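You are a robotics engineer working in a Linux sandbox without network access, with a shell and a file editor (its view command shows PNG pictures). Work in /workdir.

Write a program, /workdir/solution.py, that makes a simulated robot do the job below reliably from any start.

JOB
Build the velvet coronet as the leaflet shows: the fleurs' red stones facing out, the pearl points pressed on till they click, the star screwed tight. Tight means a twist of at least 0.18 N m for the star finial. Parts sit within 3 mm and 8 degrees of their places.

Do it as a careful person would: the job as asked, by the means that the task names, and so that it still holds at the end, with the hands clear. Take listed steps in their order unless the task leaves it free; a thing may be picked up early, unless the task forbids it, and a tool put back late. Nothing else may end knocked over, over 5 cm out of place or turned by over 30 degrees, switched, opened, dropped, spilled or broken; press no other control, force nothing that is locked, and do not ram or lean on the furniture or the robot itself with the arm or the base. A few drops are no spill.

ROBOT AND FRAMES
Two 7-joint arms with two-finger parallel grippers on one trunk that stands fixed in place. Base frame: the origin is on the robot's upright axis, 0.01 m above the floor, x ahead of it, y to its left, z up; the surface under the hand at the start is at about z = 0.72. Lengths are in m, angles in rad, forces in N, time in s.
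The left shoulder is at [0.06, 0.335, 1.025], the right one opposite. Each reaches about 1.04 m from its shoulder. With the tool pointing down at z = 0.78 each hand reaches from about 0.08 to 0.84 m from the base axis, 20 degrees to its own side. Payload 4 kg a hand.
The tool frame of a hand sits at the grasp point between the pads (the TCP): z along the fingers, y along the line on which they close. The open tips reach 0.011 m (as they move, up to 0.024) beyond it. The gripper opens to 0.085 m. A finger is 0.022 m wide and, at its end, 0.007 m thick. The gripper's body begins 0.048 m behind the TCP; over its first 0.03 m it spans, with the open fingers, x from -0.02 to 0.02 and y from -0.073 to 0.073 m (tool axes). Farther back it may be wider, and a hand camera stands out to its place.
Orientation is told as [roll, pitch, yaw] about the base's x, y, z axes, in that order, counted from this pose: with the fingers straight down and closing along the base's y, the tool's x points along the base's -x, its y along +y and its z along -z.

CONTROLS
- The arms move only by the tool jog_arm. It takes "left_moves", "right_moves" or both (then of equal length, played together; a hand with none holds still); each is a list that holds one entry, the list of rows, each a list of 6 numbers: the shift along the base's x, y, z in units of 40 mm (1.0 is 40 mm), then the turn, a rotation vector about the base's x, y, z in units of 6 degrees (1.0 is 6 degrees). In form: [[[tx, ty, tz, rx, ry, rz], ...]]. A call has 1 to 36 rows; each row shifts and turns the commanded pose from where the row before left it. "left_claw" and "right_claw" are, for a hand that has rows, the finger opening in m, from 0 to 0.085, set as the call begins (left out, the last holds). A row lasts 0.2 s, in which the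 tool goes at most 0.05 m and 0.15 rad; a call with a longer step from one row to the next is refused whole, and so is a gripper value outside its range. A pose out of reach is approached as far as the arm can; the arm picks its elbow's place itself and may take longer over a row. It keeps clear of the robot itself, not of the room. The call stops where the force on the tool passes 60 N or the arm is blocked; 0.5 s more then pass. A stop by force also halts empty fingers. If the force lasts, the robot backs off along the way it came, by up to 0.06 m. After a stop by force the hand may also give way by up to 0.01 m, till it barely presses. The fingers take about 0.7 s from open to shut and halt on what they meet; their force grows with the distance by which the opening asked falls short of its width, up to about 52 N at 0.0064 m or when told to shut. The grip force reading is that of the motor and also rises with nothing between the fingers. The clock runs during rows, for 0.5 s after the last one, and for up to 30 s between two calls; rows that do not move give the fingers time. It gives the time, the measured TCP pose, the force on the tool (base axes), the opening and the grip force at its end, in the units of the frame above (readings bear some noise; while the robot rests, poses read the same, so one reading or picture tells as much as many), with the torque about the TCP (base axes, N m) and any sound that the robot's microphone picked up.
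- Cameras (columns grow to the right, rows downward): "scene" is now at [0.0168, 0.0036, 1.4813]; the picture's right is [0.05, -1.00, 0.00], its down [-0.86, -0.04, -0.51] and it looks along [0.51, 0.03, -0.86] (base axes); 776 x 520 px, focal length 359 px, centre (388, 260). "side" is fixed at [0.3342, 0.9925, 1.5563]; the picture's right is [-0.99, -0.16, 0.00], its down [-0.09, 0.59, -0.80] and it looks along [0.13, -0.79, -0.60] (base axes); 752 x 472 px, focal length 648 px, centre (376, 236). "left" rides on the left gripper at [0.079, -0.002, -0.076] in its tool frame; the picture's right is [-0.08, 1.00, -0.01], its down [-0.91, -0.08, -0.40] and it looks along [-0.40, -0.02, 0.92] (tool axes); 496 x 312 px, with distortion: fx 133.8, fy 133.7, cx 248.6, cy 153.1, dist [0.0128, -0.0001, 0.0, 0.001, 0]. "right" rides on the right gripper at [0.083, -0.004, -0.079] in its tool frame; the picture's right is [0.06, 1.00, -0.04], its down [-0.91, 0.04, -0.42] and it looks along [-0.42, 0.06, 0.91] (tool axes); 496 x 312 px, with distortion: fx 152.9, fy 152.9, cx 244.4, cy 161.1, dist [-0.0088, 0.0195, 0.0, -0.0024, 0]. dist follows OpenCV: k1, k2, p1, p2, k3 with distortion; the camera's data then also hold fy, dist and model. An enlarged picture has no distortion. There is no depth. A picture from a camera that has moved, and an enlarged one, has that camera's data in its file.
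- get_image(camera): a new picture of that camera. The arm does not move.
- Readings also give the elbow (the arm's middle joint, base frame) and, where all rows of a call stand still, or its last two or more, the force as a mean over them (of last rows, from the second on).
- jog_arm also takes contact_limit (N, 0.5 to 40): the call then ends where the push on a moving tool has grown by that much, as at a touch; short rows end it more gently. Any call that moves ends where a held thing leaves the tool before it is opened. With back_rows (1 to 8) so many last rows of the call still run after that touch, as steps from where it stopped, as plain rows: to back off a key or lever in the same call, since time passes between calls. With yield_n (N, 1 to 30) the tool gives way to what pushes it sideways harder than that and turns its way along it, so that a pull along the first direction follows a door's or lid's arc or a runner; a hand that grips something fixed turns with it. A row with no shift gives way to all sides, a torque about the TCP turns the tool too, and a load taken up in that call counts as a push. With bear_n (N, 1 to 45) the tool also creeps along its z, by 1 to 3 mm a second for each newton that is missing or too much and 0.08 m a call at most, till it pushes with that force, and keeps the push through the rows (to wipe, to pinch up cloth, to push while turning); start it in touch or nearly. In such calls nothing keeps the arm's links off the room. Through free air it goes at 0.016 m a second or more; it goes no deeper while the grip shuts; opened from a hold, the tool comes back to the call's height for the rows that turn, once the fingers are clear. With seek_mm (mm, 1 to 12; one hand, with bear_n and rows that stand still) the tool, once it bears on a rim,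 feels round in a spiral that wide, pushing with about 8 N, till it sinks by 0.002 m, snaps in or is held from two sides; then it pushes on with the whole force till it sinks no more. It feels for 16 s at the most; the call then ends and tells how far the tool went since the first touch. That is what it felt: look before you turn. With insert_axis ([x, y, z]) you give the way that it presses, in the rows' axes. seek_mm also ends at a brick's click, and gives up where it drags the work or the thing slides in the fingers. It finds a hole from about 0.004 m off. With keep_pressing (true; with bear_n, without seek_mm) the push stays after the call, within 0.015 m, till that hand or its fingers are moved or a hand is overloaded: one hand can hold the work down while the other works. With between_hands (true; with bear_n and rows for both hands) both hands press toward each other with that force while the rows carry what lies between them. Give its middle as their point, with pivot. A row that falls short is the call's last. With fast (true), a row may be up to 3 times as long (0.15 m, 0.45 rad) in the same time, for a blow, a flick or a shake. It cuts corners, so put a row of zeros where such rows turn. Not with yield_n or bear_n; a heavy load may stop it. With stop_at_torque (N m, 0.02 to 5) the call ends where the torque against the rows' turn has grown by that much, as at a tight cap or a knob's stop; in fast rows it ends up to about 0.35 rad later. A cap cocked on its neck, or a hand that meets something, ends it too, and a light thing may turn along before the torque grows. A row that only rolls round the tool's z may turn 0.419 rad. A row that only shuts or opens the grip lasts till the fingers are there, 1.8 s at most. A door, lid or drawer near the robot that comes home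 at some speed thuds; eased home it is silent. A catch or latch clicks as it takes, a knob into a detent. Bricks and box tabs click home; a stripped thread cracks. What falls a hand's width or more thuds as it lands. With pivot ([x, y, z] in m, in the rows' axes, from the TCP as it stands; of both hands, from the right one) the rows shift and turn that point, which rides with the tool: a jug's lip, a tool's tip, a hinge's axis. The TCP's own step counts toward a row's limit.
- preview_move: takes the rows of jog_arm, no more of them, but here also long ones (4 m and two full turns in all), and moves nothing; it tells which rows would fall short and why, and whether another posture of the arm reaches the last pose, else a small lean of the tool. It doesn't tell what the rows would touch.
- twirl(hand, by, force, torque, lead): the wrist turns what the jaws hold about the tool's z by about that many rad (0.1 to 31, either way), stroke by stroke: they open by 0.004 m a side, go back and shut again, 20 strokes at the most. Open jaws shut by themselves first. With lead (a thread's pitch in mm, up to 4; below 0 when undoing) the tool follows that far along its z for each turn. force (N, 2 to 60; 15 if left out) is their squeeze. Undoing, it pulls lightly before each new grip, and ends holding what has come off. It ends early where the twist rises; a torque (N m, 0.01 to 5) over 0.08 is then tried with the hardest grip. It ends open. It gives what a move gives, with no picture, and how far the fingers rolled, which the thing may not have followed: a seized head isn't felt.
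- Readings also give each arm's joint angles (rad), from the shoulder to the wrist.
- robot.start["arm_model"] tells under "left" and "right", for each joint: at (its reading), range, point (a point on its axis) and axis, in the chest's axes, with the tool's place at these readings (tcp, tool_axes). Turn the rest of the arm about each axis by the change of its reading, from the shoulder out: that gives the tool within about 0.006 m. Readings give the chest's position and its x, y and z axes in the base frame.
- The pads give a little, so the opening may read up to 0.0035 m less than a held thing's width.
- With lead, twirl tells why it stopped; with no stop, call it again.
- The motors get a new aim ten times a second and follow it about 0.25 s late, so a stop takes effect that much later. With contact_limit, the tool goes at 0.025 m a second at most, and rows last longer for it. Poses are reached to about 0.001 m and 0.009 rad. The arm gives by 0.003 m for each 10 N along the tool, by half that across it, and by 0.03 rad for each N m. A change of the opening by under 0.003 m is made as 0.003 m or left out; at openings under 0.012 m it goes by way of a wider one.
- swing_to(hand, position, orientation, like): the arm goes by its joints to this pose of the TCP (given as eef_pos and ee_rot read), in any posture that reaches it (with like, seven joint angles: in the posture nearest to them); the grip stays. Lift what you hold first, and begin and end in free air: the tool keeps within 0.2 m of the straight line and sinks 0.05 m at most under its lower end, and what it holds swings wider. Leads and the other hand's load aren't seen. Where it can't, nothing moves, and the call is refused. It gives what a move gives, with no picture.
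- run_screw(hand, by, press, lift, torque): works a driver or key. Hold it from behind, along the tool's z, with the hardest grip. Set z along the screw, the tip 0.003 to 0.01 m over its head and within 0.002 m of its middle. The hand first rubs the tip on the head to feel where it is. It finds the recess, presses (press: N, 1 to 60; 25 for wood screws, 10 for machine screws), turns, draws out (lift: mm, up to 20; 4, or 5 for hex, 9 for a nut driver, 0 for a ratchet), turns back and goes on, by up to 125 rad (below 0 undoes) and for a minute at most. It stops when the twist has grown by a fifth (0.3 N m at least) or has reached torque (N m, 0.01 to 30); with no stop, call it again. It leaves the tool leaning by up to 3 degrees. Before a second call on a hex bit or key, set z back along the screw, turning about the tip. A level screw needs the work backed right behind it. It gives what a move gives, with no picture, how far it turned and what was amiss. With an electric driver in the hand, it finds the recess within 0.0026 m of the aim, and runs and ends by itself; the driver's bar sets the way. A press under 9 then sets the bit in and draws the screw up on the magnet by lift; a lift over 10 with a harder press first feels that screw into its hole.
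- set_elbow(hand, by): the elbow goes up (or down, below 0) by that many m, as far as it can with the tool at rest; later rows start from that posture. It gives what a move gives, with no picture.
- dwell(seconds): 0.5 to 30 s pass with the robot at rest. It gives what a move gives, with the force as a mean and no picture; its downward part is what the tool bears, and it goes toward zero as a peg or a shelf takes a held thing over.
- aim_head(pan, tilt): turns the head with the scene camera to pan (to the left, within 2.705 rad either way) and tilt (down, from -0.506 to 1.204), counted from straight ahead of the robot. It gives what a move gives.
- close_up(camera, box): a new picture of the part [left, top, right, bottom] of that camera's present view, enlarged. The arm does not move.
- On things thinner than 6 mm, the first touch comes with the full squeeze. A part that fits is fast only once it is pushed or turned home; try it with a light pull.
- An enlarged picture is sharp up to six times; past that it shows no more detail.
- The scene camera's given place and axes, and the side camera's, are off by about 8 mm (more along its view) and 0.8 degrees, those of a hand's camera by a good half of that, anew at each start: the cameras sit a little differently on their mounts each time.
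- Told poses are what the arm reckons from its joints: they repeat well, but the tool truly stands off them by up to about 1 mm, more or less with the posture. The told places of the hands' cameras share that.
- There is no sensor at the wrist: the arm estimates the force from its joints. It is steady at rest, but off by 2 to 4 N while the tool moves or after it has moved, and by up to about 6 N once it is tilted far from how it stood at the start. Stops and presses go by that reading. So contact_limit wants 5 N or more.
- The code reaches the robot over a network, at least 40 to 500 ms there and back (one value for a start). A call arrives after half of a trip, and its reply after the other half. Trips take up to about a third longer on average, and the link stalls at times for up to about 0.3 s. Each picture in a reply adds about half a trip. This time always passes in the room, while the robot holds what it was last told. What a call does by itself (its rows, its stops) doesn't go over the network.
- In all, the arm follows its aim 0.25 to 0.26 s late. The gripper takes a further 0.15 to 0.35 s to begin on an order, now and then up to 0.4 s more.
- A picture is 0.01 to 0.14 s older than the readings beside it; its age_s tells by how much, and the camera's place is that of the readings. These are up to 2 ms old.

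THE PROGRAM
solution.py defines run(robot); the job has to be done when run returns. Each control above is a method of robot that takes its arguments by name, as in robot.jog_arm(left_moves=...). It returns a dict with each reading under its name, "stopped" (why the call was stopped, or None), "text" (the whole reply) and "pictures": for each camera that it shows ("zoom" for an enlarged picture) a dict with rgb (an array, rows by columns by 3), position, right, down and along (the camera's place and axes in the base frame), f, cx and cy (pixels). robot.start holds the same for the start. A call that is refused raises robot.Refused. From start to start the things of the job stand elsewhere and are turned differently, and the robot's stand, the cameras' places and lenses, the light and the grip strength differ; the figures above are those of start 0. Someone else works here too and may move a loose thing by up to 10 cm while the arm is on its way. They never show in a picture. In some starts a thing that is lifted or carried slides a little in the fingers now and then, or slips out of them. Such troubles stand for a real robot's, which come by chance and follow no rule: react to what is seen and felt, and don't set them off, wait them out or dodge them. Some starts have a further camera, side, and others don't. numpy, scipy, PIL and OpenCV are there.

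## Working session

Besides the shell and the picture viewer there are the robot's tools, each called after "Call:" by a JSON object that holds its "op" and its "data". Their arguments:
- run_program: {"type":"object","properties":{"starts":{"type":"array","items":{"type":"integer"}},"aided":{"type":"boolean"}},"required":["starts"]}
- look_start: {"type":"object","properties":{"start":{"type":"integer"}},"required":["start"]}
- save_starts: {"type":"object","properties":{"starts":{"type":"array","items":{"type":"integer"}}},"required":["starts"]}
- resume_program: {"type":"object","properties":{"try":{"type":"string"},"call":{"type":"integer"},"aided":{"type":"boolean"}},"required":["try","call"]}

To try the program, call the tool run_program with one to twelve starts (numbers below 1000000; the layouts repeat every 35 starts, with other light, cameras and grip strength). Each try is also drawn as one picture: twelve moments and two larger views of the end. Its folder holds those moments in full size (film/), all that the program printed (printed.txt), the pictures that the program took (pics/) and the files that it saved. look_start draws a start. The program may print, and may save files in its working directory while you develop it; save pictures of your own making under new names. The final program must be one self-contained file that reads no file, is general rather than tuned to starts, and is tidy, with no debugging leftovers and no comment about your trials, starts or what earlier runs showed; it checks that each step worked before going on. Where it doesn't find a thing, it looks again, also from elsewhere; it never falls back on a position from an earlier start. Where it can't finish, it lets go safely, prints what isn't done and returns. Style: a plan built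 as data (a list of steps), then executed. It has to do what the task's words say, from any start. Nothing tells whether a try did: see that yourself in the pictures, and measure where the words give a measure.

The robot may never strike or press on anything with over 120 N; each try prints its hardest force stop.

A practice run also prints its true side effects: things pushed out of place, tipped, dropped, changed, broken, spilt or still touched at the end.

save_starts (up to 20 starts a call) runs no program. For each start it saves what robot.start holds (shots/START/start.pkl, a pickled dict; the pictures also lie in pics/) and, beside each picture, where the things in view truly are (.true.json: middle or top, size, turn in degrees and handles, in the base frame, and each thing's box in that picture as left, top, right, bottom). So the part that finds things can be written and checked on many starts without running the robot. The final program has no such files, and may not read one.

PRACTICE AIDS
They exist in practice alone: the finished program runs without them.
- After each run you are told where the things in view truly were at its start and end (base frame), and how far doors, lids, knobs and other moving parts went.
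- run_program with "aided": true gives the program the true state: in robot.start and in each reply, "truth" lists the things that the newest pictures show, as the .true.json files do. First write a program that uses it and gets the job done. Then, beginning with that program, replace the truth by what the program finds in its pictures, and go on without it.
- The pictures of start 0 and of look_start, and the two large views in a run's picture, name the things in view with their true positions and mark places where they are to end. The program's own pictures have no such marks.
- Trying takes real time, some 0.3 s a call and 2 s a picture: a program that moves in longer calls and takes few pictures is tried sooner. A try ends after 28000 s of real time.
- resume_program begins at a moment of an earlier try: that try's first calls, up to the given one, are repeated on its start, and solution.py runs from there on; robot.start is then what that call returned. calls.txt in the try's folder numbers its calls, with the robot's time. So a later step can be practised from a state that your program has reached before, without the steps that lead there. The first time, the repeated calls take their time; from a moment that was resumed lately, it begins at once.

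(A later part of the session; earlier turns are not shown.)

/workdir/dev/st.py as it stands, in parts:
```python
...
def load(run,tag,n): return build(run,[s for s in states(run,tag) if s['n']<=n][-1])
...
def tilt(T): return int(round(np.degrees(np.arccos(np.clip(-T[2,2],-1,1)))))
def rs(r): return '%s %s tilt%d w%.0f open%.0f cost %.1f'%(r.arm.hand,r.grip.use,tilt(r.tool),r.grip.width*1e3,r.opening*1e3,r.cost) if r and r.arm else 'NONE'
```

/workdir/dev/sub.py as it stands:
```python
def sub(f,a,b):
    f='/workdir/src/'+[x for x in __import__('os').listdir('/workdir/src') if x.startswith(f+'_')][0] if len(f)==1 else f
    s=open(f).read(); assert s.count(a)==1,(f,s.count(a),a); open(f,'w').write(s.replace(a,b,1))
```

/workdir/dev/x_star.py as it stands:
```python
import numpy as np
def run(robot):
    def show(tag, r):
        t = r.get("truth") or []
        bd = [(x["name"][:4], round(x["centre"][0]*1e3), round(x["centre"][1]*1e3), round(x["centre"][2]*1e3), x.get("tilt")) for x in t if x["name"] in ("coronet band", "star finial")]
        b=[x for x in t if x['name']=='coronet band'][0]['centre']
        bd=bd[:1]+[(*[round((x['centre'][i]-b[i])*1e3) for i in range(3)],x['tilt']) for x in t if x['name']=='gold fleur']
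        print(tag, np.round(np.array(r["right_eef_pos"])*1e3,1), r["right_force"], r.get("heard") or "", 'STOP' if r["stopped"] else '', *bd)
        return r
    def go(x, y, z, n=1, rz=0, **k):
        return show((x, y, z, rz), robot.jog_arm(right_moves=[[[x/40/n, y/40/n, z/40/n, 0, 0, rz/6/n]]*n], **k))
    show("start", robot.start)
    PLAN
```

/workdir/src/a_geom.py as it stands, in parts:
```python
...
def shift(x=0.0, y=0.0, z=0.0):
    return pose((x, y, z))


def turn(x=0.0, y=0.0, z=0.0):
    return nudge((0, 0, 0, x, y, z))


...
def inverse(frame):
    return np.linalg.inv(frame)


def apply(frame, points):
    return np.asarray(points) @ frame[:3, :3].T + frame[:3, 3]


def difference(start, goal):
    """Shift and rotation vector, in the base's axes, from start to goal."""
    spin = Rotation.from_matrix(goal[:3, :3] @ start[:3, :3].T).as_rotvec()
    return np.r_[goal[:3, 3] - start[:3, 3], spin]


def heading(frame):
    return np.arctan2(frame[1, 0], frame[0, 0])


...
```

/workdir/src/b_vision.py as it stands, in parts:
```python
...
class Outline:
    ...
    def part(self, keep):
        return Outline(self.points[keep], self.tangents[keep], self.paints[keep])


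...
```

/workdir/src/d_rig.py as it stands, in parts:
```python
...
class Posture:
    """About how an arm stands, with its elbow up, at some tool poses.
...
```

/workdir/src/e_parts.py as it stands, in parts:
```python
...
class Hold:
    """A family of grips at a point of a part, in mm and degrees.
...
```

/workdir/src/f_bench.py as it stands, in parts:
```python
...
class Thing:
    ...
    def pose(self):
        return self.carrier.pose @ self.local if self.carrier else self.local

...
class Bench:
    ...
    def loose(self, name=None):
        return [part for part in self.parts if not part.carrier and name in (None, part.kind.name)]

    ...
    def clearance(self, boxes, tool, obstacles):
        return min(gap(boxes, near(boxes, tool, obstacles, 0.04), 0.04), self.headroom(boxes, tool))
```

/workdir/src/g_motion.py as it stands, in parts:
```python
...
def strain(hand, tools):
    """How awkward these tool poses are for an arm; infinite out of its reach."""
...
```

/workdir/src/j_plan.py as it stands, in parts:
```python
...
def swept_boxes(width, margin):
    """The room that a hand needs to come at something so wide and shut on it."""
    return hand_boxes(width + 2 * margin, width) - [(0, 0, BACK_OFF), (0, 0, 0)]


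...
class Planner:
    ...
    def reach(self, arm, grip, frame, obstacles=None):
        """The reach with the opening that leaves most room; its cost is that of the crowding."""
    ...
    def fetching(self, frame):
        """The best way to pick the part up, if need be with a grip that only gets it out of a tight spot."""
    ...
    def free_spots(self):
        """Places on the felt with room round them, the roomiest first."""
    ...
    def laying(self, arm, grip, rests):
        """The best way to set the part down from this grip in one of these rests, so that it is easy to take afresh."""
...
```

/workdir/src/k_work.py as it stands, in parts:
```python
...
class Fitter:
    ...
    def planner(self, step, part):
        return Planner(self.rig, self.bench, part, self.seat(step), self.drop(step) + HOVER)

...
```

```bash
cd /workdir
cat src/g_motion.py src/j_plan.py
```

```text
# ---------------------------------------------------------------- getting about

PARKING_JOINTS = [-0.8, 0.3, -0.8, 1.6, 0.2, 1.5, 1.2]


def parking(hand, yaw):
    """A pose for a hand out of the way of the work."""
    return shift(0.36, 0.55 * SIDE[hand], 1.08) @ turn(z=yaw) @ DOWN


def swing_aside(arm):
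    """Lifts a hand and takes it aside by the joints, into a good posture."""
    yaw = SIDE[arm.hand] * 120 * DEG
    spot = parking(arm.hand, yaw)[:3, 3]
    if arm.feel(shift(z=max(spot[2] - arm.pose[2, 3], 0)) @ arm.pose, 15, 0.03):
        raise Trouble(f"the {arm.hand} hand has no free way")
    arm.rig.call("swing_to", hand=arm.hand, position=spot.tolist(), orientation=[0, 0, yaw], like=PARKING_JOINTS)
    arm.aim = arm.pose


def state_of(tool):
    """A tool's position, its tilt about x and y, and its yaw."""
    tilt = unit(np.cross((0, 0, -1), tool[:3, 2])) * np.arccos(np.clip(-tool[2, 2], -1, 1))
    level = turn(*-tilt) @ tool @ DOWN
    return np.r_[tool[:3, 3], tilt[:2], np.arctan2(level[1, 0], level[0, 0])]


def tool_at(state):
    return pose(state[:3]) @ turn(state[3], state[4]) @ turn(z=state[5]) @ DOWN


def sweep(way):
    """How far any point of the hand goes, at most, in this change of state."""
    return length(way[:3]) + 0.2 * length(way[3:5]) + 0.11 * abs(way[5])


def extent(route):
    return length(np.diff(route, axis=0)[:, :3]).sum() + 0.01 * len(route)


def path_along(route):
    """Tool poses a row apart along a list of states, with a pause at each."""
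    path = []
    for start, end in zip(route, route[1:]):
        way = end - start
        count = np.ceil(max(length(way[:3]) / 0.035, (length(way[3:5]) + abs(way[5])) / 0.145))
        if count:
            path += [tool_at(start + way * min(row / count, 1)) for row in np.arange(1, count + 2)]
    return path or [tool_at(route[-1])]


def strain(hand, tools):
    """How awkward these tool poses are for an arm; infinite out of its reach."""
    arm = Posture(hand, tools)
    tilt = np.arccos(np.clip(-tools[..., 2, 2], -1, 1))
    cost = (tilt / 0.5 + 2 * ramp(arm.stretch, 0.68, 0.72) + ramp(arm.stretch, 0.38, 0.28)
            + 2 * np.maximum(ramp(arm.bend, 0.5, 0.2), ramp(abs(arm.swing), 1.3, 2.1))
            + 1.5 * ramp(abs(arm.roll), 2.2, MOST_ROLL))
    possible = ((arm.stretch < 0.72) & (arm.stretch > 0.28) & (arm.bend < 1.85) & (tilt < 56 * DEG)
                & (abs(arm.roll) < np.where(arm.sure, MOST_ROLL, 1.6)))
    return np.where(possible, cost, np.inf)


class Mover:
    """Takes the hands from place to place, clear of all that is known."""

    def __init__(self, rig, bench):
        self.rig, self.bench = rig, bench

    @staticmethod
    def boxes(arm, opening):
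        boxes = hand_boxes(max(opening, arm.opening), min(opening, arm.opening))
        load = placed(arm.load.local, arm.load.kind.model) if arm.load else []
        return np.array([*boxes, *((solid.points.min(0), solid.points.max(0)) for solid in load)])

    def obstacles(self, arm):
        other = apply(arm.other.pose, hand_cloud(5 * int(arm.other.opening / (5 * MM) + 1)))
        return np.c_[self.bench.obstacles(arm.load), cloud_of(other, *arm.other.links())]

    def routes(self, arm, goal):
        """Ways to the goal as lists of states, the short and low ones first. They turn the way that the wrist can."""
        start, end = state_of(arm.aim), state_of(goal)
        twists = Posture(arm.hand, np.array([tool_at(state) for state in np.linspace(start, end, 30)])).twist
        excess = np.unwrap(np.r_[arm.reading("joint angles")[[4, 6]].sum(), twists])[-1] - twists[-1]
        end[5] += SIDE[arm.hand] * excess
        hubs = apply(self.bench.board.pose, [(x, y, 0) for x in (-0.21, 0, 0.21) for y in (-0.12, 0)])
        lowest = min(start[2], end[2])
        usual, slanting = [[start, end]], []
        for height in np.arange(lowest, max(lowest, self.bench.board.position[2] + 0.32) + 0.015, 0.015):
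            up, over = (np.r_[state[:2], max(state[2], height), state[3:]] for state in (start, end))
            usual.append([start, up, over, end])
            for x, y, _ in hubs:
                turning = [np.r_[x, y, height, 0, 0, state[5]] for state in (start, end)]
                usual.append([start, up, *turning, over, end])
                slanting += [[start, *turning, over, end], [start, up, *turning, end]]
        return sorted(usual, key=extent) + sorted(slanting, key=extent)

    @staticmethod
    def within_reach(arm, route):
        states = np.concatenate([np.linspace(a, b, 8) for a, b in zip(route, route[1:])])
        stretch = Posture(arm.hand, np.array([tool_at(state) for state in states])).stretch
        return 0.25 < stretch.min() and stretch.max() < max(0.726, *stretch[[0, -1]] + 2 * MM)

    def free_routes(self, arm, goal, opening):
        """The ways that keep a margin, which is smaller only over a tight spot at either end. Roomy ones come first."""
        boxes, obstacles, routes = self.boxes(arm, opening), self.obstacles(arm), self.routes(arm, goal)
        ends = [(state, self.bench.clearance(boxes, tool_at(state), obstacles) - 3 * MM)
                for state in (routes[0][0], routes[0][-1])]

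        @lru_cache(maxsize=None)
        def is_free(start, end, margin, slope):
            way, done = np.subtract(end, start), 0
            while done < sweep(way):
                state = start + way * done / sweep(way)
                least = min(margin, *(room + slope * sweep((state - spot) * (1, 1, 0, 1, 1, 1)) for spot, room in ends))
                spare = self.bench.clearance(boxes, tool_at(state), obstacles) - least
                if spare < 0:
                    return False
                done += spare + max(0.7 * least, 3 * MM)
            return True

        for terms, route in itertools.product(((12 * MM, 1), (5 * MM, 0.1)), routes):
            if all(is_free(tuple(a), tuple(b), *terms) for a, b in zip(route, route[1:])) and self.within_reach(arm, route):
                yield route

    def gets_to(self, arm, goals, opening):
        for goal in goals:
            routes = self.free_routes(arm, goal, arm.opening if opening is None else opening)
            samples = (route for index, route in enumerate(routes) if np.sqrt(index).is_integer())
            path = next(filter(arm.can_follow, map(path_along, samples)), None)
            if path and not arm.follow(path, opening):
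                return True
            arm.setbacks.append(goal)
        return False

    def can_rise(self, arm):
        boxes, obstacles = self.boxes(arm, arm.opening), self.obstacles(arm)
        return all(self.bench.clearance(boxes, shift(z=z) @ arm.pose, obstacles) > 0 for z in np.arange(0.01, 0.35, 0.01))

    def travel(self, arm, *goals, opening=None):
        """Takes the tool to the first of these poses to which there is a free way, if need be from a fresh posture."""
        if self.gets_to(arm, goals, opening):
            return
        if self.can_rise(arm):
            swing_aside(arm)
            if self.gets_to(arm, goals, opening):
                return
        raise Trouble(f"the {arm.hand} hand has no free way")

    def park(self, arm):
        spots = np.array([parking(arm.hand, yaw * DEG) for yaw in range(0, 360, 30)])
        if length(arm.pose[:3, 3] - spots[0, :3, 3]) > 0.01:
            costs = 3 * strain(arm.hand, spots) + abs(Posture(arm.hand, spots).roll - arm.roll)
            self.travel(arm, *spots[np.argsort(costs)[::3]])

    def lookouts(self, arm, point, distance, aside=0.45):
        """Tool poses in free air from which the hand's camera sees a point past the fingers, easy ones first."""
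        tilts = [(0, 0)] + [(0.4 * np.cos(a), 0.4 * np.sin(a)) for a in np.arange(8) * np.pi / 4]
        backs = [pose(-arm.camera.mount[:3, 3] - distance * unit(np.array([-0.1, side, 1]))) for side in (-aside, aside)]
        tools = np.array([tool_at(np.r_[point, tilt, yaw * DEG]) @ back
                          for tilt in tilts for yaw in range(0, 360, 45) for back in backs])
        costs = strain(arm.hand, tools)
        boxes, obstacles = self.boxes(arm, WIDE_OPEN), self.obstacles(arm)
        return [tools[index] for index in np.argsort(costs)
                if costs[index] < 2.2 and self.bench.clearance(boxes, tools[index], obstacles) > 0.03]

    def two_lookouts(self, arm, point, radius):
        """Two easy tool poses from which the camera has a free view of a point, from different sides."""
        spots = np.array([spot for more in (0.12, 0.16, 0.22) for spot in self.lookouts(arm, point, radius + more)])
        if not len(spots):
            raise Trouble(f"the {arm.hand} hand cannot get a view there")
        eyes, rolls = (spots @ arm.camera.mount)[:, :3, 3], Posture(arm.hand, spots).roll
        blinds = self.bench.blinds(*(thing for thing in self.bench.known() if length((thing.position - point)[:2]) < 0.03))
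        shade = np.mean([hidden(eyes, point + mark, blinds) for mark in lathe([(0.012, 0)], "air", 6).points], 0)
        costs = strain(arm.hand, spots) + 25 * length(eyes - point) + 8 * shade + [arm.wariness(spot) for spot in spots]
        one = np.argmin(costs + 0.2 * abs(rolls - arm.roll))
        spread = length(unit(eyes - point) - unit(eyes[one] - point))
        return spots[one], spots[np.argmin(costs + 0.2 * abs(rolls - rolls[one]) - 5 * np.minimum(spread, 0.8))]

    def watch(self, holder):
        """Takes the other hand to where its camera sees this one's load from the side."""
        arm, part = holder.other, holder.load
        marks = apply(part.pose, part.kind.cloud[::len(part.kind.cloud) // 40])
        blinds = holder.solids() + self.bench.blinds(part, self.bench.band)

        def cost(tool):
            eye = apply(tool, arm.camera.mount[:3, 3])
            wrists = apply(tool, (0, 0, -WRIST)) - apply(holder.pose, (0, 0, -WRIST))
            return (strain(arm.hand, tool) + arm.wariness(tool) + 8 * hidden(marks, eye, blinds).mean()
                    + 6 * length(eye - part.position) + 6 * ramp(SIDE[arm.hand] * wrists[1], 0.2, 0)
                    + 5 * ramp(abs(unit(eye - part.position) @ holder.pose[:3, 1]), 0.75, 0))

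        spots = [spot for distance in (0.22, 0.3, 0.4) for spot in self.lookouts(arm, part.position, distance, 0.95)]
        self.travel(arm, *sorted(spots, key=cost)[:6], arm.aim)


# ---------------------------------------------------------------- choosing hands and grips

DETOUR = {"fit": 0, "pass": 3, "shift": 10}


@dataclass
class Reach:
    """A way for an arm to hold a part that is at the pose frame, and how wide the fingers open there."""
    arm: Arm = None
    grip: Grip = None
    frame: np.ndarray = None
    opening: float = 0
    cost: float = np.inf

    def __bool__(self):
        return bool(self.cost < np.inf)

    @property
    def tool(self):
        return self.frame @ self.grip.frame

    def plus(self, cost):
        return replace(self, cost=self.cost + cost)


def swept_boxes(width, margin):
    """The room that a hand needs to come at something so wide and shut on it."""
    return hand_boxes(width + 2 * margin, width) - [(0, 0, BACK_OFF), (0, 0, 0)]


def crowding(room):
    return np.interp(room / MM, (-1.5, 0, 1, 3, 7), (14, 5, 2, 0.6, 0), left=np.inf)


def cheapest(bounds, offer, best=Reach()):
    """The cheapest of the reaches that offer gives for the indices of an array of lower bounds on their costs."""
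    for index in np.argsort(bounds, axis=None):
        if bounds.flat[index] >= best.cost - 0.3:
            break
        best = min(best, offer(*np.unravel_index(index, bounds.shape)), key=lambda reach: reach.cost)
    return best


def strains(arm, frames, grips):
    """The arm's strain for each of a part's poses and each grip."""
    return strain(arm.hand, np.array(frames)[:, None] @ np.array([grip.frame for grip in grips]))


class Planner:
    """Weighs the ways of getting one part to a seat, which it enters from a height above."""

    def __init__(self, rig, bench, part, seat, height):
        self.arms, self.bench, self.kind = list(rig.arms.values()), bench, part.kind
        self.seats = np.array([seat @ twin for twin in part.kind.twins])
        self.hovers = shift(z=height) @ self.seats
        self.obstacles = bench.obstacles(part)
        self.fitting = [grip for grip in part.kind.grips if grip.use == "fit"]
        self.costs = {}

    def reach(self, arm, grip, frame, obstacles=None):
        """The reach with the opening that leaves most room; its cost is that of the crowding."""
        tool = frame @ grip.frame
        if (self.bench.headroom(hand_boxes(grip.width, grip.width), tool) < 0.2 * MM
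                or strain(arm.hand, tool @ shift(z=-BACK_OFF)) == np.inf):
            return Reach()
        points = near(swept_boxes(grip.width, 7 * MM), tool, self.obstacles if obstacles is None else obstacles, 7 * MM)
        offers = []
        for margin in (7 * MM, 4 * MM, 2 * MM):
            boxes = swept_boxes(grip.width, margin)
            room = min(gap(boxes, points, 7 * MM), self.bench.headroom(boxes, tool) + 2 * MM, margin)
            offers.append(Reach(arm, grip, frame, grip.width + 2 * margin, crowding(room) + arm.wariness(tool)))
            if room > 0.6 * margin:
                break
        return min(offers, key=lambda reach: reach.cost)

    def seat_strains(self, arm, grips):
        return np.maximum(strains(arm, self.seats, grips), strains(arm, self.hovers, grips))

    def seating(self, arm, grip):
        """The best way to seat the part with this grip."""
        bounds = self.seat_strains(arm, [grip])[:, 0] + (0 if grip.use == "fit" else np.inf)
        return cheapest(bounds, lambda twin: self.reach(arm, grip, self.seats[twin]).plus(bounds[twin]))

    def handing(self, arm, grip):
        """The best way for the other hand to take the part, in the air, from this grip."""
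        if grip.use != "pass":
            return Reach()
        spots = apply(self.bench.board.pose, list(itertools.product((-0.2, 0.15, 0.22), (-0.07, 0), (0.09, 0.14))))
        facing = turn(z=-np.arctan2(grip.frame[1, 2], grip.frame[0, 2]))
        frames = np.array([pose(spot) @ turn(z=(yaw - 90 * SIDE[arm.hand]) * DEG) @ turn(y=lean * DEG) @ facing
                           for spot in spots for yaw in range(-45, 46, 15) for lean in (25, 35, 45, 55)])
        boxes, hand = hand_boxes(grip.width + 0.016, grip.width), hand_cloud(int(grip.width / MM))
        own = strains(arm, frames, [grip])[:, 0] + 10 * (frames[:, 2, 3] - spots[0, 2])
        for index in np.flatnonzero(own < np.inf):
            own[index] += crowding(self.bench.clearance(boxes, frames[index] @ grip.frame, self.obstacles) - 0.015)
        later = self.seat_strains(arm.other, self.fitting).min(0)
        meeting = 0.5 * (own[:, None] + strains(arm.other, frames, self.fitting)) - 1
        meeting += [taking.cost for taking in self.fitting]

        def offer(frame, taking):
            obstacles = np.c_[self.obstacles, cloud_of(apply(frames[frame] @ grip.frame, hand))]
            reach = self.reach(arm.other, self.fitting[taking], frames[frame], obstacles)
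            return reach and reach.plus(meeting[frame, taking] + self.onward(arm.other, reach.grip))

        few = meeting <= np.sort(meeting, axis=0)[5]
        return cheapest(np.where(few, meeting + later, np.inf), offer)

    def onward(self, arm, grip):
        """About what it costs to get the part from this grip into its seat."""
        held = inverse(grip.frame)[:3]
        axes = held[:, 2 if self.kind.folds > 1 else slice(1, 3)]
        key = (arm, grip.use, *np.rint(5 * axes).flat, *np.rint(held[:, 3] / (4 * MM)) * (grip.use == "fit"))
        if key not in self.costs:
            self.costs[key] = min(self.seating(arm, grip).cost, DETOUR["pass"] + self.handing(arm, grip).cost)
        return min(self.costs[key], DETOUR["shift"])

    def picking_bounds(self, frames):
        """The cost of picking before crowding, and the least that can follow: by arm, pose and grip."""
        grips = self.kind.grips
        own = np.array([strains(arm, frames, grips) for arm in self.arms]) + [grip.cost for grip in grips]
        seating = np.array([self.seat_strains(arm, grips).min(0, keepdims=True) for arm in self.arms])
        detours = np.array([DETOUR[grip.use] for grip in grips])
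        return own, np.where(detours, detours, np.minimum(seating, DETOUR["shift"]))

    def picking(self, frame):
        """The best way to pick the part up from this pose by one of its holds, counting all that must follow."""
        own, later = self.picking_bounds([frame])

        def offer(*index):
            arm, grip = self.arms[index[0]], self.kind.grips[index[2]]
            reach = self.reach(arm, grip, frame)
            return reach and reach.plus(own[index] + self.onward(arm, grip))

        return cheapest(own + later, offer)

    def fetching(self, frame):
        """The best way to pick the part up, if need be with a grip that only gets it out of a tight spot."""
        best = self.picking(frame)
        if best.cost < DETOUR["shift"] + 1 or self.kind.radius > 0.04:
            return best
        foot = shift(*frame[:2, 3], apply(frame, self.kind.corners)[:, 2].min())
        leans = [shift(aside * MM, 0, height * MM) @ DOWN @ turn(x=roll * DEG) @ turn(y=pitch * DEG)
                 @ shift(x=11 * MM * np.sign(pitch))
                 for aside, height, roll, pitch in itertools.product(
                     range(-15, 16, 3), (1, 3, 7), (0, -12, 12), range(-50, 51, 10))]
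        tips = np.concatenate([foot @ turn(z=yaw * DEG) @ leans for yaw in range(0, 360, 10)])
        bounds = DETOUR["shift"] + np.array([strain(arm.hand, tips @ shift(z=-tip(0.02))) for arm in self.arms])

        def offer(arm, index):
            grip = self.kind.grip("shift", inverse(frame) @ tips[index], 0)
            return self.reach(self.arms[arm], grip, frame).plus(bounds[arm, index] + grip.cost) if grip else Reach()

        return cheapest(bounds + 1, offer, best)

    def free_spots(self):
        """Places on the felt with room round them, the roomiest first."""
        grid = itertools.product(np.arange(-0.27, 0.271, 0.01), np.arange(-0.1, 0.101, 0.01), (0,))
        spots = apply(self.bench.board.pose, list(grid))
        room = cKDTree(self.obstacles[:2].T).query(spots[:, :2])[0]
        chosen = []
        while not chosen or room.max() > self.kind.radius + 6 * MM:
            chosen.append(spots[room.argmax()])
            room[length(spots - chosen[-1]) < 0.05] = 0
        return chosen

    def laying(self, arm, grip, rests):
        """The best way to set the part down from this grip in one of these rests, so that it is easy to take afresh."""
        fingers = hand_boxes(grip.width, grip.width)[:, BOX_CORNERS, range(3)]
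        rests = [shift(z=MM - min(apply(rest @ grip.frame, fingers)[..., 2].min(), 0)) @ rest for rest in rests]
        frames = [pose(spot) @ turn(z=yaw * DEG) @ rest for spot in self.free_spots() for yaw in range(0, 360, 45)
                  for rest in rests]
        drops = np.array([apply(frame, self.kind.corners)[:, 2].min() for frame in frames]) - self.bench.board.position[2]
        own = strains(arm, frames, [grip])[:, 0] + drops / MM
        bounds = own + np.add(*self.picking_bounds(frames)).min((0, 2))

        def offer(index):
            reach = self.reach(arm, grip, frames[index])
            return reach and reach.plus(own[index] + min(self.picking(frames[index]).cost, 30))

        return cheapest(np.minimum(bounds + 2, own + 30), offer)
```

```bash
cd /workdir && cat dev/st.py; grep -A12 "STEP the gold" runs/032_start27/trace.txt | head -24 | cut -c1-160; grep -B9 "STEP the gold" runs/032_start27/trace.txt | head -10 | cut -c1-160;  sed -n '140,177p' src/e_parts.py
```

```text
"""from st import *; S=states(run,tag); F,s=load(run,tag,n) (last state with that tag at or before call n)"""
from devlib import *
@lru_cache(None)
def rec(run): return pickle.load(open(f'/workdir/runs/{run}/rec.pkl','rb'))
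@lru_cache(None)
def allstates(run): return pickle.load(open(f'/workdir/runs/{run}/states.pkl','rb'))
def states(run,tag): return [s for s in allstates(run) if s['tag']==tag]
catalogue=lru_cache(None)(catalogue)
import devlib; devlib.catalogue=catalogue
class Dummy:
    class Refused(Exception): pass
def build(run,s):
    d=Dummy(); d.start=Replay.un(rec(run)[0]); rig=Rig(d); rig.readings.update(s['readings'])
    b=Bench(s['band'],s['board'],s['size'],NAMES if s['parts'] else ())
    b.furnish(Thing(Kind("leaflet", leaflet_model(), 1, centred=False, grain=8),s['leaflet']),s['table'])
    for p,(l,c) in zip(b.parts,s['parts']): p.local,p.carrier=l,b.band if c=='band' else rig.arms.get(c)
    for h,(o,aim,l,g) in s['arms'].items():
        a=rig.arms[h]; a.offset,a.aim,a.load,a.grip=o,aim,None if l is None else b.parts[l],g and Grip(**g)
    for k,c in s['cams'].items(): rig.cameras[k].correction=c
    F=Fitter.__new__(Fitter); F.rig,F.bench,F.sight,F.mover,F.seated=rig,b,Sight(rig,b),Mover(rig,b),{}
    s=dict(s)
    if s.get('reach'): r=s['reach']; s['reach']=Reach(rig.arms[r['arm']],Grip(**r['grip']),r['frame'],r['opening'],r['cost'])
    return F,s
def load(run,tag,n): return build(run,[s for s in states(run,tag) if s['n']<=n][-1])
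def views_of(run,F,s,learn=True):
    V=[]
    for cam,n,bl,P in s['views']:
        v=View(pieced([Replay.un(rec(run)[1][i][2])['pictures']['zoom'] for i in (n if isinstance(n,range) else [n-1])]),[Solid(p,'robot') for p in bl]); v.pose=P
        V.append(F.sight.learn_grounds(v) if learn else v)
    return V
def tool_after(run,n,hand,offset=0):
    r=rec(run)[1][n-1][2]
    return pose(np.array(r[hand+'_eef_pos'])+offset,Rotation.from_euler('xyz',r[hand+'_ee_rot']).as_matrix())@DOWN
def tilt(T): return int(round(np.degrees(np.arccos(np.clip(-T[2,2],-1,1)))))
def rs(r): return '%s %s tilt%d w%.0f open%.0f cost %.1f'%(r.arm.hand,r.grip.use,tilt(r.tool),r.grip.width*1e3,r.opening*1e3,r.cost) if r and r.arm else 'NONE'
[499] STEP the gold arch clock 922.40
[507]  inspect gold arch (-215.7 100.0 46.6) 0.63 e(-0.3 -0.3 1.3) t0/0
[507] TROUBLE there is no room to grip the gold arch
[507] STEP the gold arch clock 934.50
[513]  inspect gold arch (-215.8 100.3 46.6) 0.63 e(-0.0 -0.3 1.3) t1/0
[513] TROUBLE there is no room to grip the gold arch
[513] STEP the gold arch clock 944.40
[519]  inspect gold arch (-215.9 100.2 46.7) 0.64 e(-0.1 -0.2 1.4) t0/0
[519] TROUBLE there is no room to grip the gold arch
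[519] STEP the gold arch clock 954.20
[525]  inspect gold arch (-215.9 100.2 46.7) 0.64 e(-0.1 -0.2 1.4) t0/0
[525] TROUBLE there is no room to grip the gold arch
[525] STEP the gold arch clock 964.00
[531]  inspect gold arch (-215.9 100.0 46.4) 0.62 e(-0.2 -0.2 1.1) t0/0
[531] TROUBLE there is no room to grip the gold arch
[531] STEP the gold arch clock 973.80
[537]  inspect gold arch (-216.1 100.4 46.9) 0.64 e(0.2 -0.0 1.5) t1/0
[537] TROUBLE there is no room to grip the gold arch
[537] STEP the gold arch clock 983.20
[543]  inspect gold arch (-215.9 100.1 46.4) 0.63 e(-0.2 -0.2 1.1) t0/0
[543] TROUBLE there is no room to grip the gold arch
[543] STEP the gold arch clock 994.20
[549]  inspect gold arch (-215.5 99.6 46.9) 0.62 e(-0.7 -0.4 1.6) t0/0
[549] TROUBLE there is no room to grip the gold arch
[478]  inspect silver arch (-215.4 37.2 43.6) 0.38 e(-0.4 0.1 1.3) t1/0
[481]  confirm (0.1 0.3 -0.1 0.1 -0.5 0.1) 0.46 low -0.26 e(-0.3 0.5 1.2) t0/0
[481]  close_in left fit tilt1 w13 open27 cost 0.0
[483]  gripped 13.30 (0.8 -0.2 -0.4 0.2 0.0 -0.3)
[492]  aim (0.2 -0.2 0.4 0.7 0.5 0.1) band (-0.0 -0.3 0.1) e(0.1 0.4 0.9) t0/0 part e(0.4 -0.1 1.3) t1/1
[492]  insert left fit tilt1 w13 open27 cost 0.0
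[494]   ! jog_arm touch 
[494]  inserted (0.7 -0.3 -0.2 -0.0 0.0 0.1) F (-0.5 -0.8 1.7)
[499]  inplace True 0.43 (1.2 0.2 0.2 0.1 -0.7 0.3) e(-0.9 0.4 0.1) t0/0
[499] STEP the gold arch clock 922.40
        """The distance and the angle by which a pose is off a goal."""
        way = difference(frame, self.nearest(goal, frame))
        return length(way[:3]), length(way[3:])

    def standard(self, frame):
        """Of the poses that look the same, the one with z upward and, if round, x downward."""
        if self.reversible and frame[2, 2] < 0:
            frame = frame @ DOWN
        if self.folds == ROUND:
            frame = frame @ turn(z=np.arctan2(-frame[2, 1], -frame[2, 0]))
        return frame


def catalogue(size):
    edges = (0, 4, -4, 7.5, -7.5)
    fleur = [Hold("fit", (0, 0, 48), FROM_TOP, (8, 5)), Hold("pass", (0, 0, 16.2), FROM_FACE, (3, 1.3), 15, (7,))]
    pearl = [Hold("fit", (0, 0, 26.6), FROM_TOP, (8,)), Hold("pass", (0, 0, 7), FROM_SIDE, (3.5, 2.5), 30, (5.5, 4))]
    star = [Hold("fit", (0, 0, 26), FROM_TOP, (8, 6.5, 3)), Hold("pass", (0, 0, 7.4), FROM_FACE, (4, 2.5), 30, (6,))]
    dome = [Hold("fit", (0, 0, 68), FROM_TOP, (5,))]
    collar = [Hold("fit", (0, 0, 4.8), FROM_TOP, (3.3, 2), asides=edges),
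              Hold("pass", (0, 0, 4.8), FROM_SIDE, (4,), 30, (6,))]
    orb = [Hold("fit", (0, 0, 13.3), FROM_TOP, (7, 4), asides=edges),
           Hold("pass", (0, 0, 13.3), FROM_SIDE, (4,), 45, (7,))]

    def arch(name, model, rise):
        holds = [Hold("fit", (31, 0, 81.3 + rise), FROM_TOP, (7,)),
                 Hold("pass", (59.2, 0, 35), FROM_FACE, (4,), 15)]
        return Kind(name, model, size, 2, falls=((86, 0),), holds=holds)

    kinds = [Kind("dome", dome_model(), size, ROUND, falls=((0, 25), (0, 90), (0, 150)), holds=dome, grain=4),
             arch("silver arch", silver_arch_model(), 0),
             arch("gold arch", gold_arch_model(), 5.7),
             Kind("orb", orb_model(), size, ROUND, falls=((0, 35), (0, 70), (0, 90)), holds=orb, reversible=True),
             Kind("fleur", fleur_model(), size, 1, ((0, 0), (90, 0)), ((-83, 0), (-97, 0)), fleur),
             Kind("pearl point", pearl_model(), size, ROUND, ((0, 0), (0, 88)), ((0, 65), (0, 115)), pearl),
             Kind("star", star_model(), size, 2, ((0, 0), (100, 0)), ((120, 0), (82, 0), (60, 0), (0, 72), (0, 144)), star),
             Kind("collar", collar_model(), size, ROUND, falls=((0, 32), (0, 60)), holds=collar, reversible=True)]
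    return {kind.name: kind for kind in kinds}
```

```bash
cd /workdir && sed -n '1,125p' src/e_parts.py; sed -n '1,130p' src/f_bench.py | grep -n -i -A12 "def obstacles\|def furnish"; sed -n '/def leaflet_model/,/^$/p' src/c_models.py; cat > dev/a1.py <<'E'
from st import *
F,s=load('032_start27','fetch',507)
step=PLAN[10]; part=F.bench.loose('gold arch')[0]; P=F.planner(step,part)
print('leaflet in board',(difference(np.eye(4),inverse(F.bench.board.pose)@F.bench.leaflet.pose)*[1e3,1e3,1e3,57.3,57.3,57.3]).round(1))
arm=F.rig.arms['left']
for g in part.kind.grips:
    tool=part.pose@g.frame; po=Posture('left',tool)
    c=strain('left',tool)
    if g.use=='fit' and tilt(tool)<35 or c<np.inf:
        r=P.reach(arm,g,part.pose)
        print(g.use,(apply(inverse(F.bench.board.pose),tool[:3,3])*1e3).round(),'z',tool[:3,2].round(2),'x',tool[:3,0].round(1),'str %.3f roll %.2f sure %d strain %.1f back %.1f reach %.1f'%(po.stretch,po.roll,po.sure,c,strain('left',tool@shift(z=-BACK_OFF)),r.cost),'clear %.0f'%(F.bench.clearance(swept_boxes(g.width,4*MM),tool,P.obstacles)*1e3))
E
cd dev && python3 a1.py
```

```text
# ---------------------------------------------------------------- the kinds of parts and how to hold them

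ROUND = 24
FROM_TOP = DOWN
FROM_SIDE = turn(y=np.pi / 2)
FROM_FACE = turn(z=np.pi / 2) @ FROM_SIDE


@dataclass
class Hold:
    """A family of grips at a point of a part, in mm and degrees.

    One with the use "fit" can put the part in its place, and one with "pass"
    leaves room for the other hand to take it. The tool may reach so far past the
    point, be pitched about the line on which it closes, and be set aside.
    """
    use: str
    point: tuple
    approach: np.ndarray
    pasts: tuple
    pitch: int = 45
    asides: tuple = (0,)


@dataclass(eq=False)
class Grip:
    """A pose of the tool in a part's frame. One with the use "shift" can only move the part to a better spot."""
    use: str
    frame: np.ndarray
    width: float
    cost: float


def surface(model, step):
    """Points about a step apart on the surfaces of a model."""
    points = []
    for solid in model:
        for a, b, c in solid.points[ConvexHull(solid.points).simplices]:
            u, v = np.meshgrid(*(np.linspace(0, 1, int(1.5 * length(corner - a) / step) + 2) for corner in (b, c)))
            points.append(a + np.c_[u[u + v <= 1], v[u + v <= 1]] @ [b - a, c - a])
    points = np.concatenate([solid.points for solid in model] + points)
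    return points[np.unique(np.rint(points / step), axis=0, return_index=True)[1]]


class Kind:
    """A kind of thing, in metres at its true size, with its frame halfway up its axis.

    It looks the same folds times in a turn about that axis. rests are the turns
    (in degrees about x and y) in which it is mostly found and can be set down,
    falls the other ones in which it can lie or lean.
    """

    def __init__(self, name, model, size, folds=1, rests=((0, 0),), falls=(), holds=(), reversible=False,
                 centred=True, grain=2.5):
        heights = np.concatenate([solid.points[:, 2] for solid in model])
        self.half = heights.max() / 2 * size * MM if centred else 0
        self.to_frame = shift(z=-self.half) @ scaled(size * MM)
        self.name, self.size, self.folds, self.reversible, self.grain = name, size, folds, reversible, grain * MM
        self.model = placed(self.to_frame, model)
        self.corners = np.concatenate([solid.points for solid in self.model])
        self.radius = length(self.corners).max()
        self.twins = [turn(z=2 * np.pi * i / folds) for i in range(folds)]
        self.steady = [self.resting(turn(x * DEG, y * DEG)) @ twin
                       for x, y in rests for twin in self.twins[:1 if folds == ROUND else 2]]
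        self.rests, self.falls = self.lying(rests), self.lying(falls)
        self.grips = [grip for hold in holds for grip in self.grips_of(hold) if grip]
        self.outlines = {}

    @cached_property
    def cloud(self):
        return surface(self.model, self.grain)

    @cached_property
    def skin(self):
        return surface(self.model, self.grain / 2)

    def resting(self, frame):
        """The pose, turned like this one, in which the part touches a level floor."""
        rest = pose(rotation=frame[:3, :3])
        return shift(z=-apply(rest, self.corners)[:, 2].min()) @ rest

    def lying(self, turns):
        """Poses on a level floor, with every yaw that makes a difference."""
        poses = []
        for x, y in turns:
            rest = self.resting(turn(x * DEG, y * DEG))
            corners = apply(rest, self.corners)
            upright = x == y == 0
            span = 2 * np.pi / (self.folds if upright else 1)
            count = 1 if upright and self.folds == ROUND else int(span * length(corners[:, :2]).max() / (4 * MM)) + 1
            poses += [turn(z=span * i / count) @ rest for i in range(count)]
        return poses

    def grip(self, use, tips, cost):
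        """The grip that the fingers get from this pose of their tips, if the pads meet the part about squarely."""
        x, y, z = apply(inverse(tips), self.skin).T / MM
        inset = np.minimum(11 - abs(x), -z)
        between = (inset > -1.5) & (abs(y) < 45) & (z > -37)
        low, high = y[between].min(initial=45), y[between].max(initial=-45)
        contacts = [between & (inset > 1) & (abs(y - side) < 0.5) for side in (low, high)]
        if not all(contact.any() for contact in contacts) or high - low > 66:
            return None
        one, other = (np.c_[x[contact], z[contact]] for contact in contacts)
        skew = length(one[:, None] - other).min() / (high - low + 5)
        cost += 3 * ramp(skew, 0.1, 0.35) + 5 * ramp(min(inset[contact].max() for contact in contacts), 4.5, 1)
        width = round(high - low, 1) * MM
        return Grip(use, tips @ shift(y=(low + high) / 2 * MM, z=-tip(width)), width, cost) if skew < 0.35 else None

    def grips_of(self, hold):
        if hold.approach is FROM_SIDE:
            spins = [(turn(z=spin * DEG), abs(spin) / 30) for spin in (-20, -10, 0, 10, 20)]
        else:
            spins = [(twin, 0) for twin in (self.twins if self.folds > 1 else [np.eye(4), turn(z=np.pi)])]
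        flips = (0,) if hold.approach is FROM_TOP and not any(hold.point[:2]) else (0, np.pi)
        for (spin, cost), pitch, past, aside, flip in itertools.product(
                spins, range(-hold.pitch, hold.pitch + 1, 15), hold.pasts, hold.asides, flips):
            tips = (spin @ pose(apply(self.to_frame, hold.point)) @ hold.approach @ turn(y=pitch * DEG)
                    @ shift(x=aside * MM, z=past * MM) @ turn(z=flip))
            yield self.grip(hold.use, tips, cost + 0.4 * hold.pasts.index(past) + 0.08 * abs(aside - hold.asides[0]))

    def outline(self, eye):
        """A rough outline as seen from about that place."""
        key = (*np.rint(6 * unit(eye)), np.rint(2 * np.log(length(eye))))
76:    def furnish(self, leaflet, table):
77-        side, rack = (placed(table @ scaled(MM), [block((13, end), (-5, 290), (-20, 236), "steel")]) for end in (48, 450))
78-        self.leaflet, self.table, self.rack = leaflet, table, rack
79-        self.furniture = np.r_[surface(side, 6 * MM), surface(rack, 18 * MM),
80-                               apply(leaflet.pose @ shift(y=-5 * MM), leaflet.kind.cloud)]
81-
82-    def loose(self, name=None):
83-        return [part for part in self.parts if not part.carrier and name in (None, part.kind.name)]
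84-
85-    def known(self, *but):
86-        return [thing for thing in (self.band, *self.parts) if thing.known and thing not in but]
87-
88-    def missing(self, kind):
--
119:    def obstacles(self, *but):
120-        """Points on all that a hand has to keep off."""
121-        return cloud_of(*(apply(thing.pose, thing.kind.cloud) for thing in self.known(*but)),
122-                        apply(self.board.pose, self.board_cloud), self.furniture)
123-
124-    def headroom(self, boxes, tool):
125-        """How high the boxes stay above what is under them."""
126-        corners = apply(tool, boxes[:, BOX_CORNERS, range(3)])
127-        return (corners[..., 2] - self.level(corners)).min()
128-
129-    def clearance(self, boxes, tool, obstacles):
130-        return min(gap(boxes, near(boxes, tool, obstacles, 0.04), 0.04), self.headroom(boxes, tool))
def leaflet_model():
    return [Solid([(x, y + back, z) for x in (-210, 210) for y, z in ((0, 0), (186, 265)) for back in (0, 2)], "white")]

leaflet in board [  8.8 190.3  -8.5  -0.   -0.    0.1]
fit [-238.  100.  103.] z [ 0.12  0.49 -0.86] x [-0.2 -0.8 -0.5] str 0.725 roll 1.46 sure 1 strain inf back inf reach inf clear 40
fit [-238.  100.  103.] z [ 0.12  0.49 -0.86] x [0.2 0.8 0.5] str 0.725 roll -1.68 sure 1 strain inf back inf reach inf clear 40
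fit [-243.  100.  105.] z [ 0.06  0.25 -0.97] x [-0.2 -0.9 -0.3] str 0.727 roll 1.59 sure 1 strain inf back inf reach inf clear 40
fit [-243.  100.  105.] z [ 0.06  0.25 -0.97] x [0.2 0.9 0.3] str 0.727 roll -1.55 sure 1 strain inf back inf reach inf clear 40
fit [-247.  100.  105.] z [ 0.  0. -1.] x [-0.2 -1.  -0. ] str 0.736 roll 1.72 sure 1 strain inf back inf reach inf clear 40
fit [-247.  100.  105.] z [ 0.  0. -1.] x [0.2 1.  0. ] str 0.736 roll -1.42 sure 1 strain inf back inf reach inf clear 40
fit [-251.  100.  105.] z [-0.06 -0.25 -0.97] x [-0.2 -0.9  0.3] str 0.751 roll 1.78 sure 1 strain inf back inf reach inf clear 40
fit [-251.  100.  105.] z [-0.06 -0.25 -0.97] x [ 0.2  0.9 -0.3] str 0.751 roll -1.36 sure 1 strain inf back inf reach inf clear 40
fit [-256.  100.  103.] z [-0.11 -0.48 -0.87] x [-0.2 -0.8  0.5] str 0.771 roll 1.84 sure 1 strain inf back inf reach inf clear 40
fit [-256.  100.  103.] z [-0.11 -0.48 -0.87] x [ 0.2  0.8 -0.5] str 0.771 roll -1.31 sure 1 strain inf back inf reach inf clear 40
fit [-193.  100.  103.] z [-0.11 -0.48 -0.87] x [ 0.2  0.8 -0.5] str 0.752 roll -1.38 sure 1 strain inf back inf reach inf clear 40
fit [-193.  100.  103.] z [-0.11 -0.48 -0.87] x [-0.2 -0.8  0.5] str 0.752 roll 1.76 sure 1 strain inf back inf reach inf clear 40
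fit [-189.  100.  105.] z [-0.06 -0.25 -0.97] x [ 0.2  0.9 -0.3] str 0.738 roll -1.44 sure 1 strain inf back inf reach inf clear 40
fit [-189.  100.  105.] z [-0.06 -0.25 -0.97] x [-0.2 -0.9  0.3] str 0.738 roll 1.70 sure 1 strain inf back inf reach inf clear 40
fit [-184.  100.  105.] z [ 0.  0. -1.] x [0.2 1.  0. ] str 0.730 roll -1.51 sure 1 strain inf back inf reach inf clear 40
fit [-184.  100.  105.] z [ 0.  0. -1.] x [-0.2 -1.  -0. ] str 0.730 roll 1.63 sure 1 strain inf back inf reach inf clear 40
fit [-180.  100.  105.] z [ 0.06  0.25 -0.97] x [0.2 0.9 0.3] str 0.728 roll -1.63 sure 1 strain inf back inf reach inf clear 40
fit [-180.  100.  105.] z [ 0.06  0.25 -0.97] x [-0.2 -0.9 -0.3] str 0.728 roll 1.51 sure 1 strain inf back inf reach inf clear 40
fit [-176.  100.  103.] z [ 0.12  0.49 -0.86] x [0.2 0.8 0.5] str 0.733 roll -1.71 sure 1 strain inf back inf reach inf clear 40
fit [-176.  100.  103.] z [ 0.12  0.49 -0.86] x [-0.2 -0.8 -0.5] str 0.733 roll 1.43 sure 1 strain inf back inf reach inf clear 32
```

```bash
cd /workdir && grep -n -A14 "^def arch_model\|^def silver_arch_model" src/c_models.py | head -50; grep -n -A8 "def stands_model\|def stand" src/c_models.py src/f_bench.py | head -30; cat dev/sub.py; sed -n 1,12p dev/devlib.py | cut -c1-200
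```

```text
131:def arch_model(paint, rise, beads, bead_paint):
132-    spine = np.array([(59.2, -rise), (59.2, 41.5 - rise), (57.2, 55), (50, 70.9), (37.75, 81.3), (24.8, 81.3),
133-                      (9, 75.9)]) + (0, rise)
134-    half = [placed(shift(x), [ball(2.4, z, bead_paint, 12)])[0] for x, z in beads]
135-    for lower, upper in zip(spine, spine[1:]):
136-        along = unit(upper - lower)
137-        out, upper = along[::-1] * (1.85, -1.85), upper + 0.4 * along
138-        half.append(plate([lower + out, lower - out, upper + out, upper - out], 6.6, paint))
139-    return [*around(half, 2), disc(11.86, 73.7 + rise, 79.3 + rise, paint), hole(4.4, 73.7 + rise),
140-            hole(4.4, 79.3 + rise)]
141-
142-
143:def silver_arch_model():
144-    beads = [(27.6, 83.4), (36.9, 83.3), (44.5, 78.5), (51.5, 72.5), (55.4, 64.6), (59, 56.4)]
145-    return arch_model("steel", 0, beads, "blue")
146-
147-
148-def gold_arch_model():
149-    beads = [(24.6, 89.4), (34, 89.3), (42.3, 86.4), (49.4, 80.5), (54.7, 73), (58.3, 64.7)]
150-    return arch_model("gold", 5.7, beads, "white")
151-
152-
153-def collar_model():
154-    return [lathe([(9, 0), (15.14, 3), (15.14, 6.6), (9, 9.6)], "gold"), hole(4.26, 0), hole(4.26, 9.6)]
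155-
156-
157-def orb_model():
src/c_models.py:91:def stands_model():
src/c_models.py-92-    """The wooden stands and pegs on the board."""
src/c_models.py-93-    stands = FLEUR_STANDS + list(itertools.product((-271, -153), (38, 99)))
src/c_models.py-94-    pegs = [(203, y) for _, y in FLEUR_STANDS] + [(265, y) for y in (-80, 0, 80)]
src/c_models.py-95-    return ([block((x - 7.5, x + 7.5), (y - 11, y + 11), (0, 15), "wood") for x, y in stands]
src/c_models.py-96-            + [block((x - 2.5, x + 2.5), (y - 2.5, y + 2.5), (0, 7), "wood") for x, y in pegs])
src/c_models.py-97-
src/c_models.py-98-
src/c_models.py-99-def leaflet_model():
def sub(f,a,b):
    f='/workdir/src/'+[x for x in __import__('os').listdir('/workdir/src') if x.startswith(f+'_')][0] if len(f)==1 else f
    s=open(f).read(); assert s.count(a)==1,(f,s.count(a),a); open(f,'w').write(s.replace(a,b,1))
import sys,glob,json,pickle,time,os
sys.path[:0]=['/workdir','/workdir/dev']
from mont import mont
for _f in sorted(glob.glob(os.environ.get('SRC','/workdir/src')+'/[a-y]_*.py')): exec(compile(open(_f).read(),_f,'exec'))
np.set_printoptions(precision=3,suppress=True,linewidth=200)
def loadpic(f):
    p=json.load(open(f[:-4]+'.json')); p['rgb']=cv2.imread(f)[...,::-1]; return p
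def zooms(run): return [loadpic(f) for f in sorted(glob.glob(f'/workdir/runs/{run}*/pics/*_zoom.png'),key=lambda f:int(os.path.basename(f).split('_')[0]))]
def draw(model,view,local,up=2,im=None,crop=None):
    e=Edges(model,view,local,.001); s=e.support(local)
    if im is None: im=cv2.resize(np.clip(view.colours[...,:3],0,255).astype('u1')[...,::-1],None,fx=up,fy=up,interpolation=cv2.INTER_CUBIC)
    for p,q in zip(e.origin,s):
```

```bash
cd /workdir/dev && cat > e33.py <<'E'
from sub import sub
sub('e','''                 Hold("pass", (59.2, 0, 35), FROM_FACE, (4,), 15)]
''','''                 Hold("pass", (59.2, 0, 35), FROM_FACE, (4,), 15),
                 Hold("shift", (59.2, 0, 35), FROM_TOP @ turn(z=np.pi / 2), (6,))]
''')
E
python3 e33.py; cat > a2.py <<'E'
from st import *
F,s=load('032_start27','fetch',507)
step=PLAN[10]; part=F.bench.loose('gold arch')[0]; P=F.planner(step,part)
arm=F.rig.arms['left']
for nm in ('silver arch','gold arch'):
    print(nm,[(tilt(g.frame),round(g.width*1e3,1),round(g.cost,1)) for g in F.bench.kinds[nm].grips if g.use=='shift'][::2])
for g in part.kind.grips:
    tool=part.pose@g.frame; po=Posture('left',tool)
    c=strain('left',tool)
    if c<np.inf:
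        r=P.reach(arm,g,part.pose)
        print(g.use,(apply(inverse(F.bench.board.pose),tool[:3,3])*1e3).round(),'z',tool[:3,2].round(2),'x',tool[:3,0].round(1),'str %.3f roll %.2f sure %d strain %.1f reach %.1f'%(po.stretch,po.roll,po.sure,c,r.cost),'clear %.0f'%(F.bench.clearance(swept_boxes(g.width,4*MM),tool,P.obstacles)*1e3))
t=time.time(); r=P.fetching(part.pose); print(rs(r),time.time()-t)
l=P.laying(r.arm,r.grip,part.kind.steady); print(rs(l),apply(inverse(F.bench.board.pose),l.frame[:3,3]),heading(l.frame)/DEG,time.time()-t)
print([apply(inverse(F.bench.board.pose),x) for x in P.free_spots()])
E
python3 a2.py
```

```text
silver arch []
gold arch [(15, np.float64(8.9), np.float64(2.0)), (0, np.float64(8.2), np.float64(0.0)), (15, np.float64(8.8), np.float64(0.0)), (15, np.float64(8.9), np.float64(1.9)), (0, np.float64(8.1), np.float64(0.0)), (15, np.float64(8.8), np.float64(3.2))]
shift [-273.   95.   53.] z [ 0.25 -0.06 -0.97] x [ 0.9 -0.2  0.3] str 0.650 roll 0.24 sure 1 strain 0.5 reach 0.0 clear 11
shift [-158.   95.   53.] z [ 0.25 -0.06 -0.97] x [ 0.9 -0.2  0.3] str 0.637 roll 0.03 sure 1 strain 0.5 reach 0.0 clear 11
left shift tilt15 w9 open23 cost 12.6 0.0040874481201171875
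left shift tilt15 w9 open23 cost 1.5 [-0.21  -0.05   0.047] 0.0 0.024140596389770508
[array([-0.21, -0.05,  0.  ])]
```

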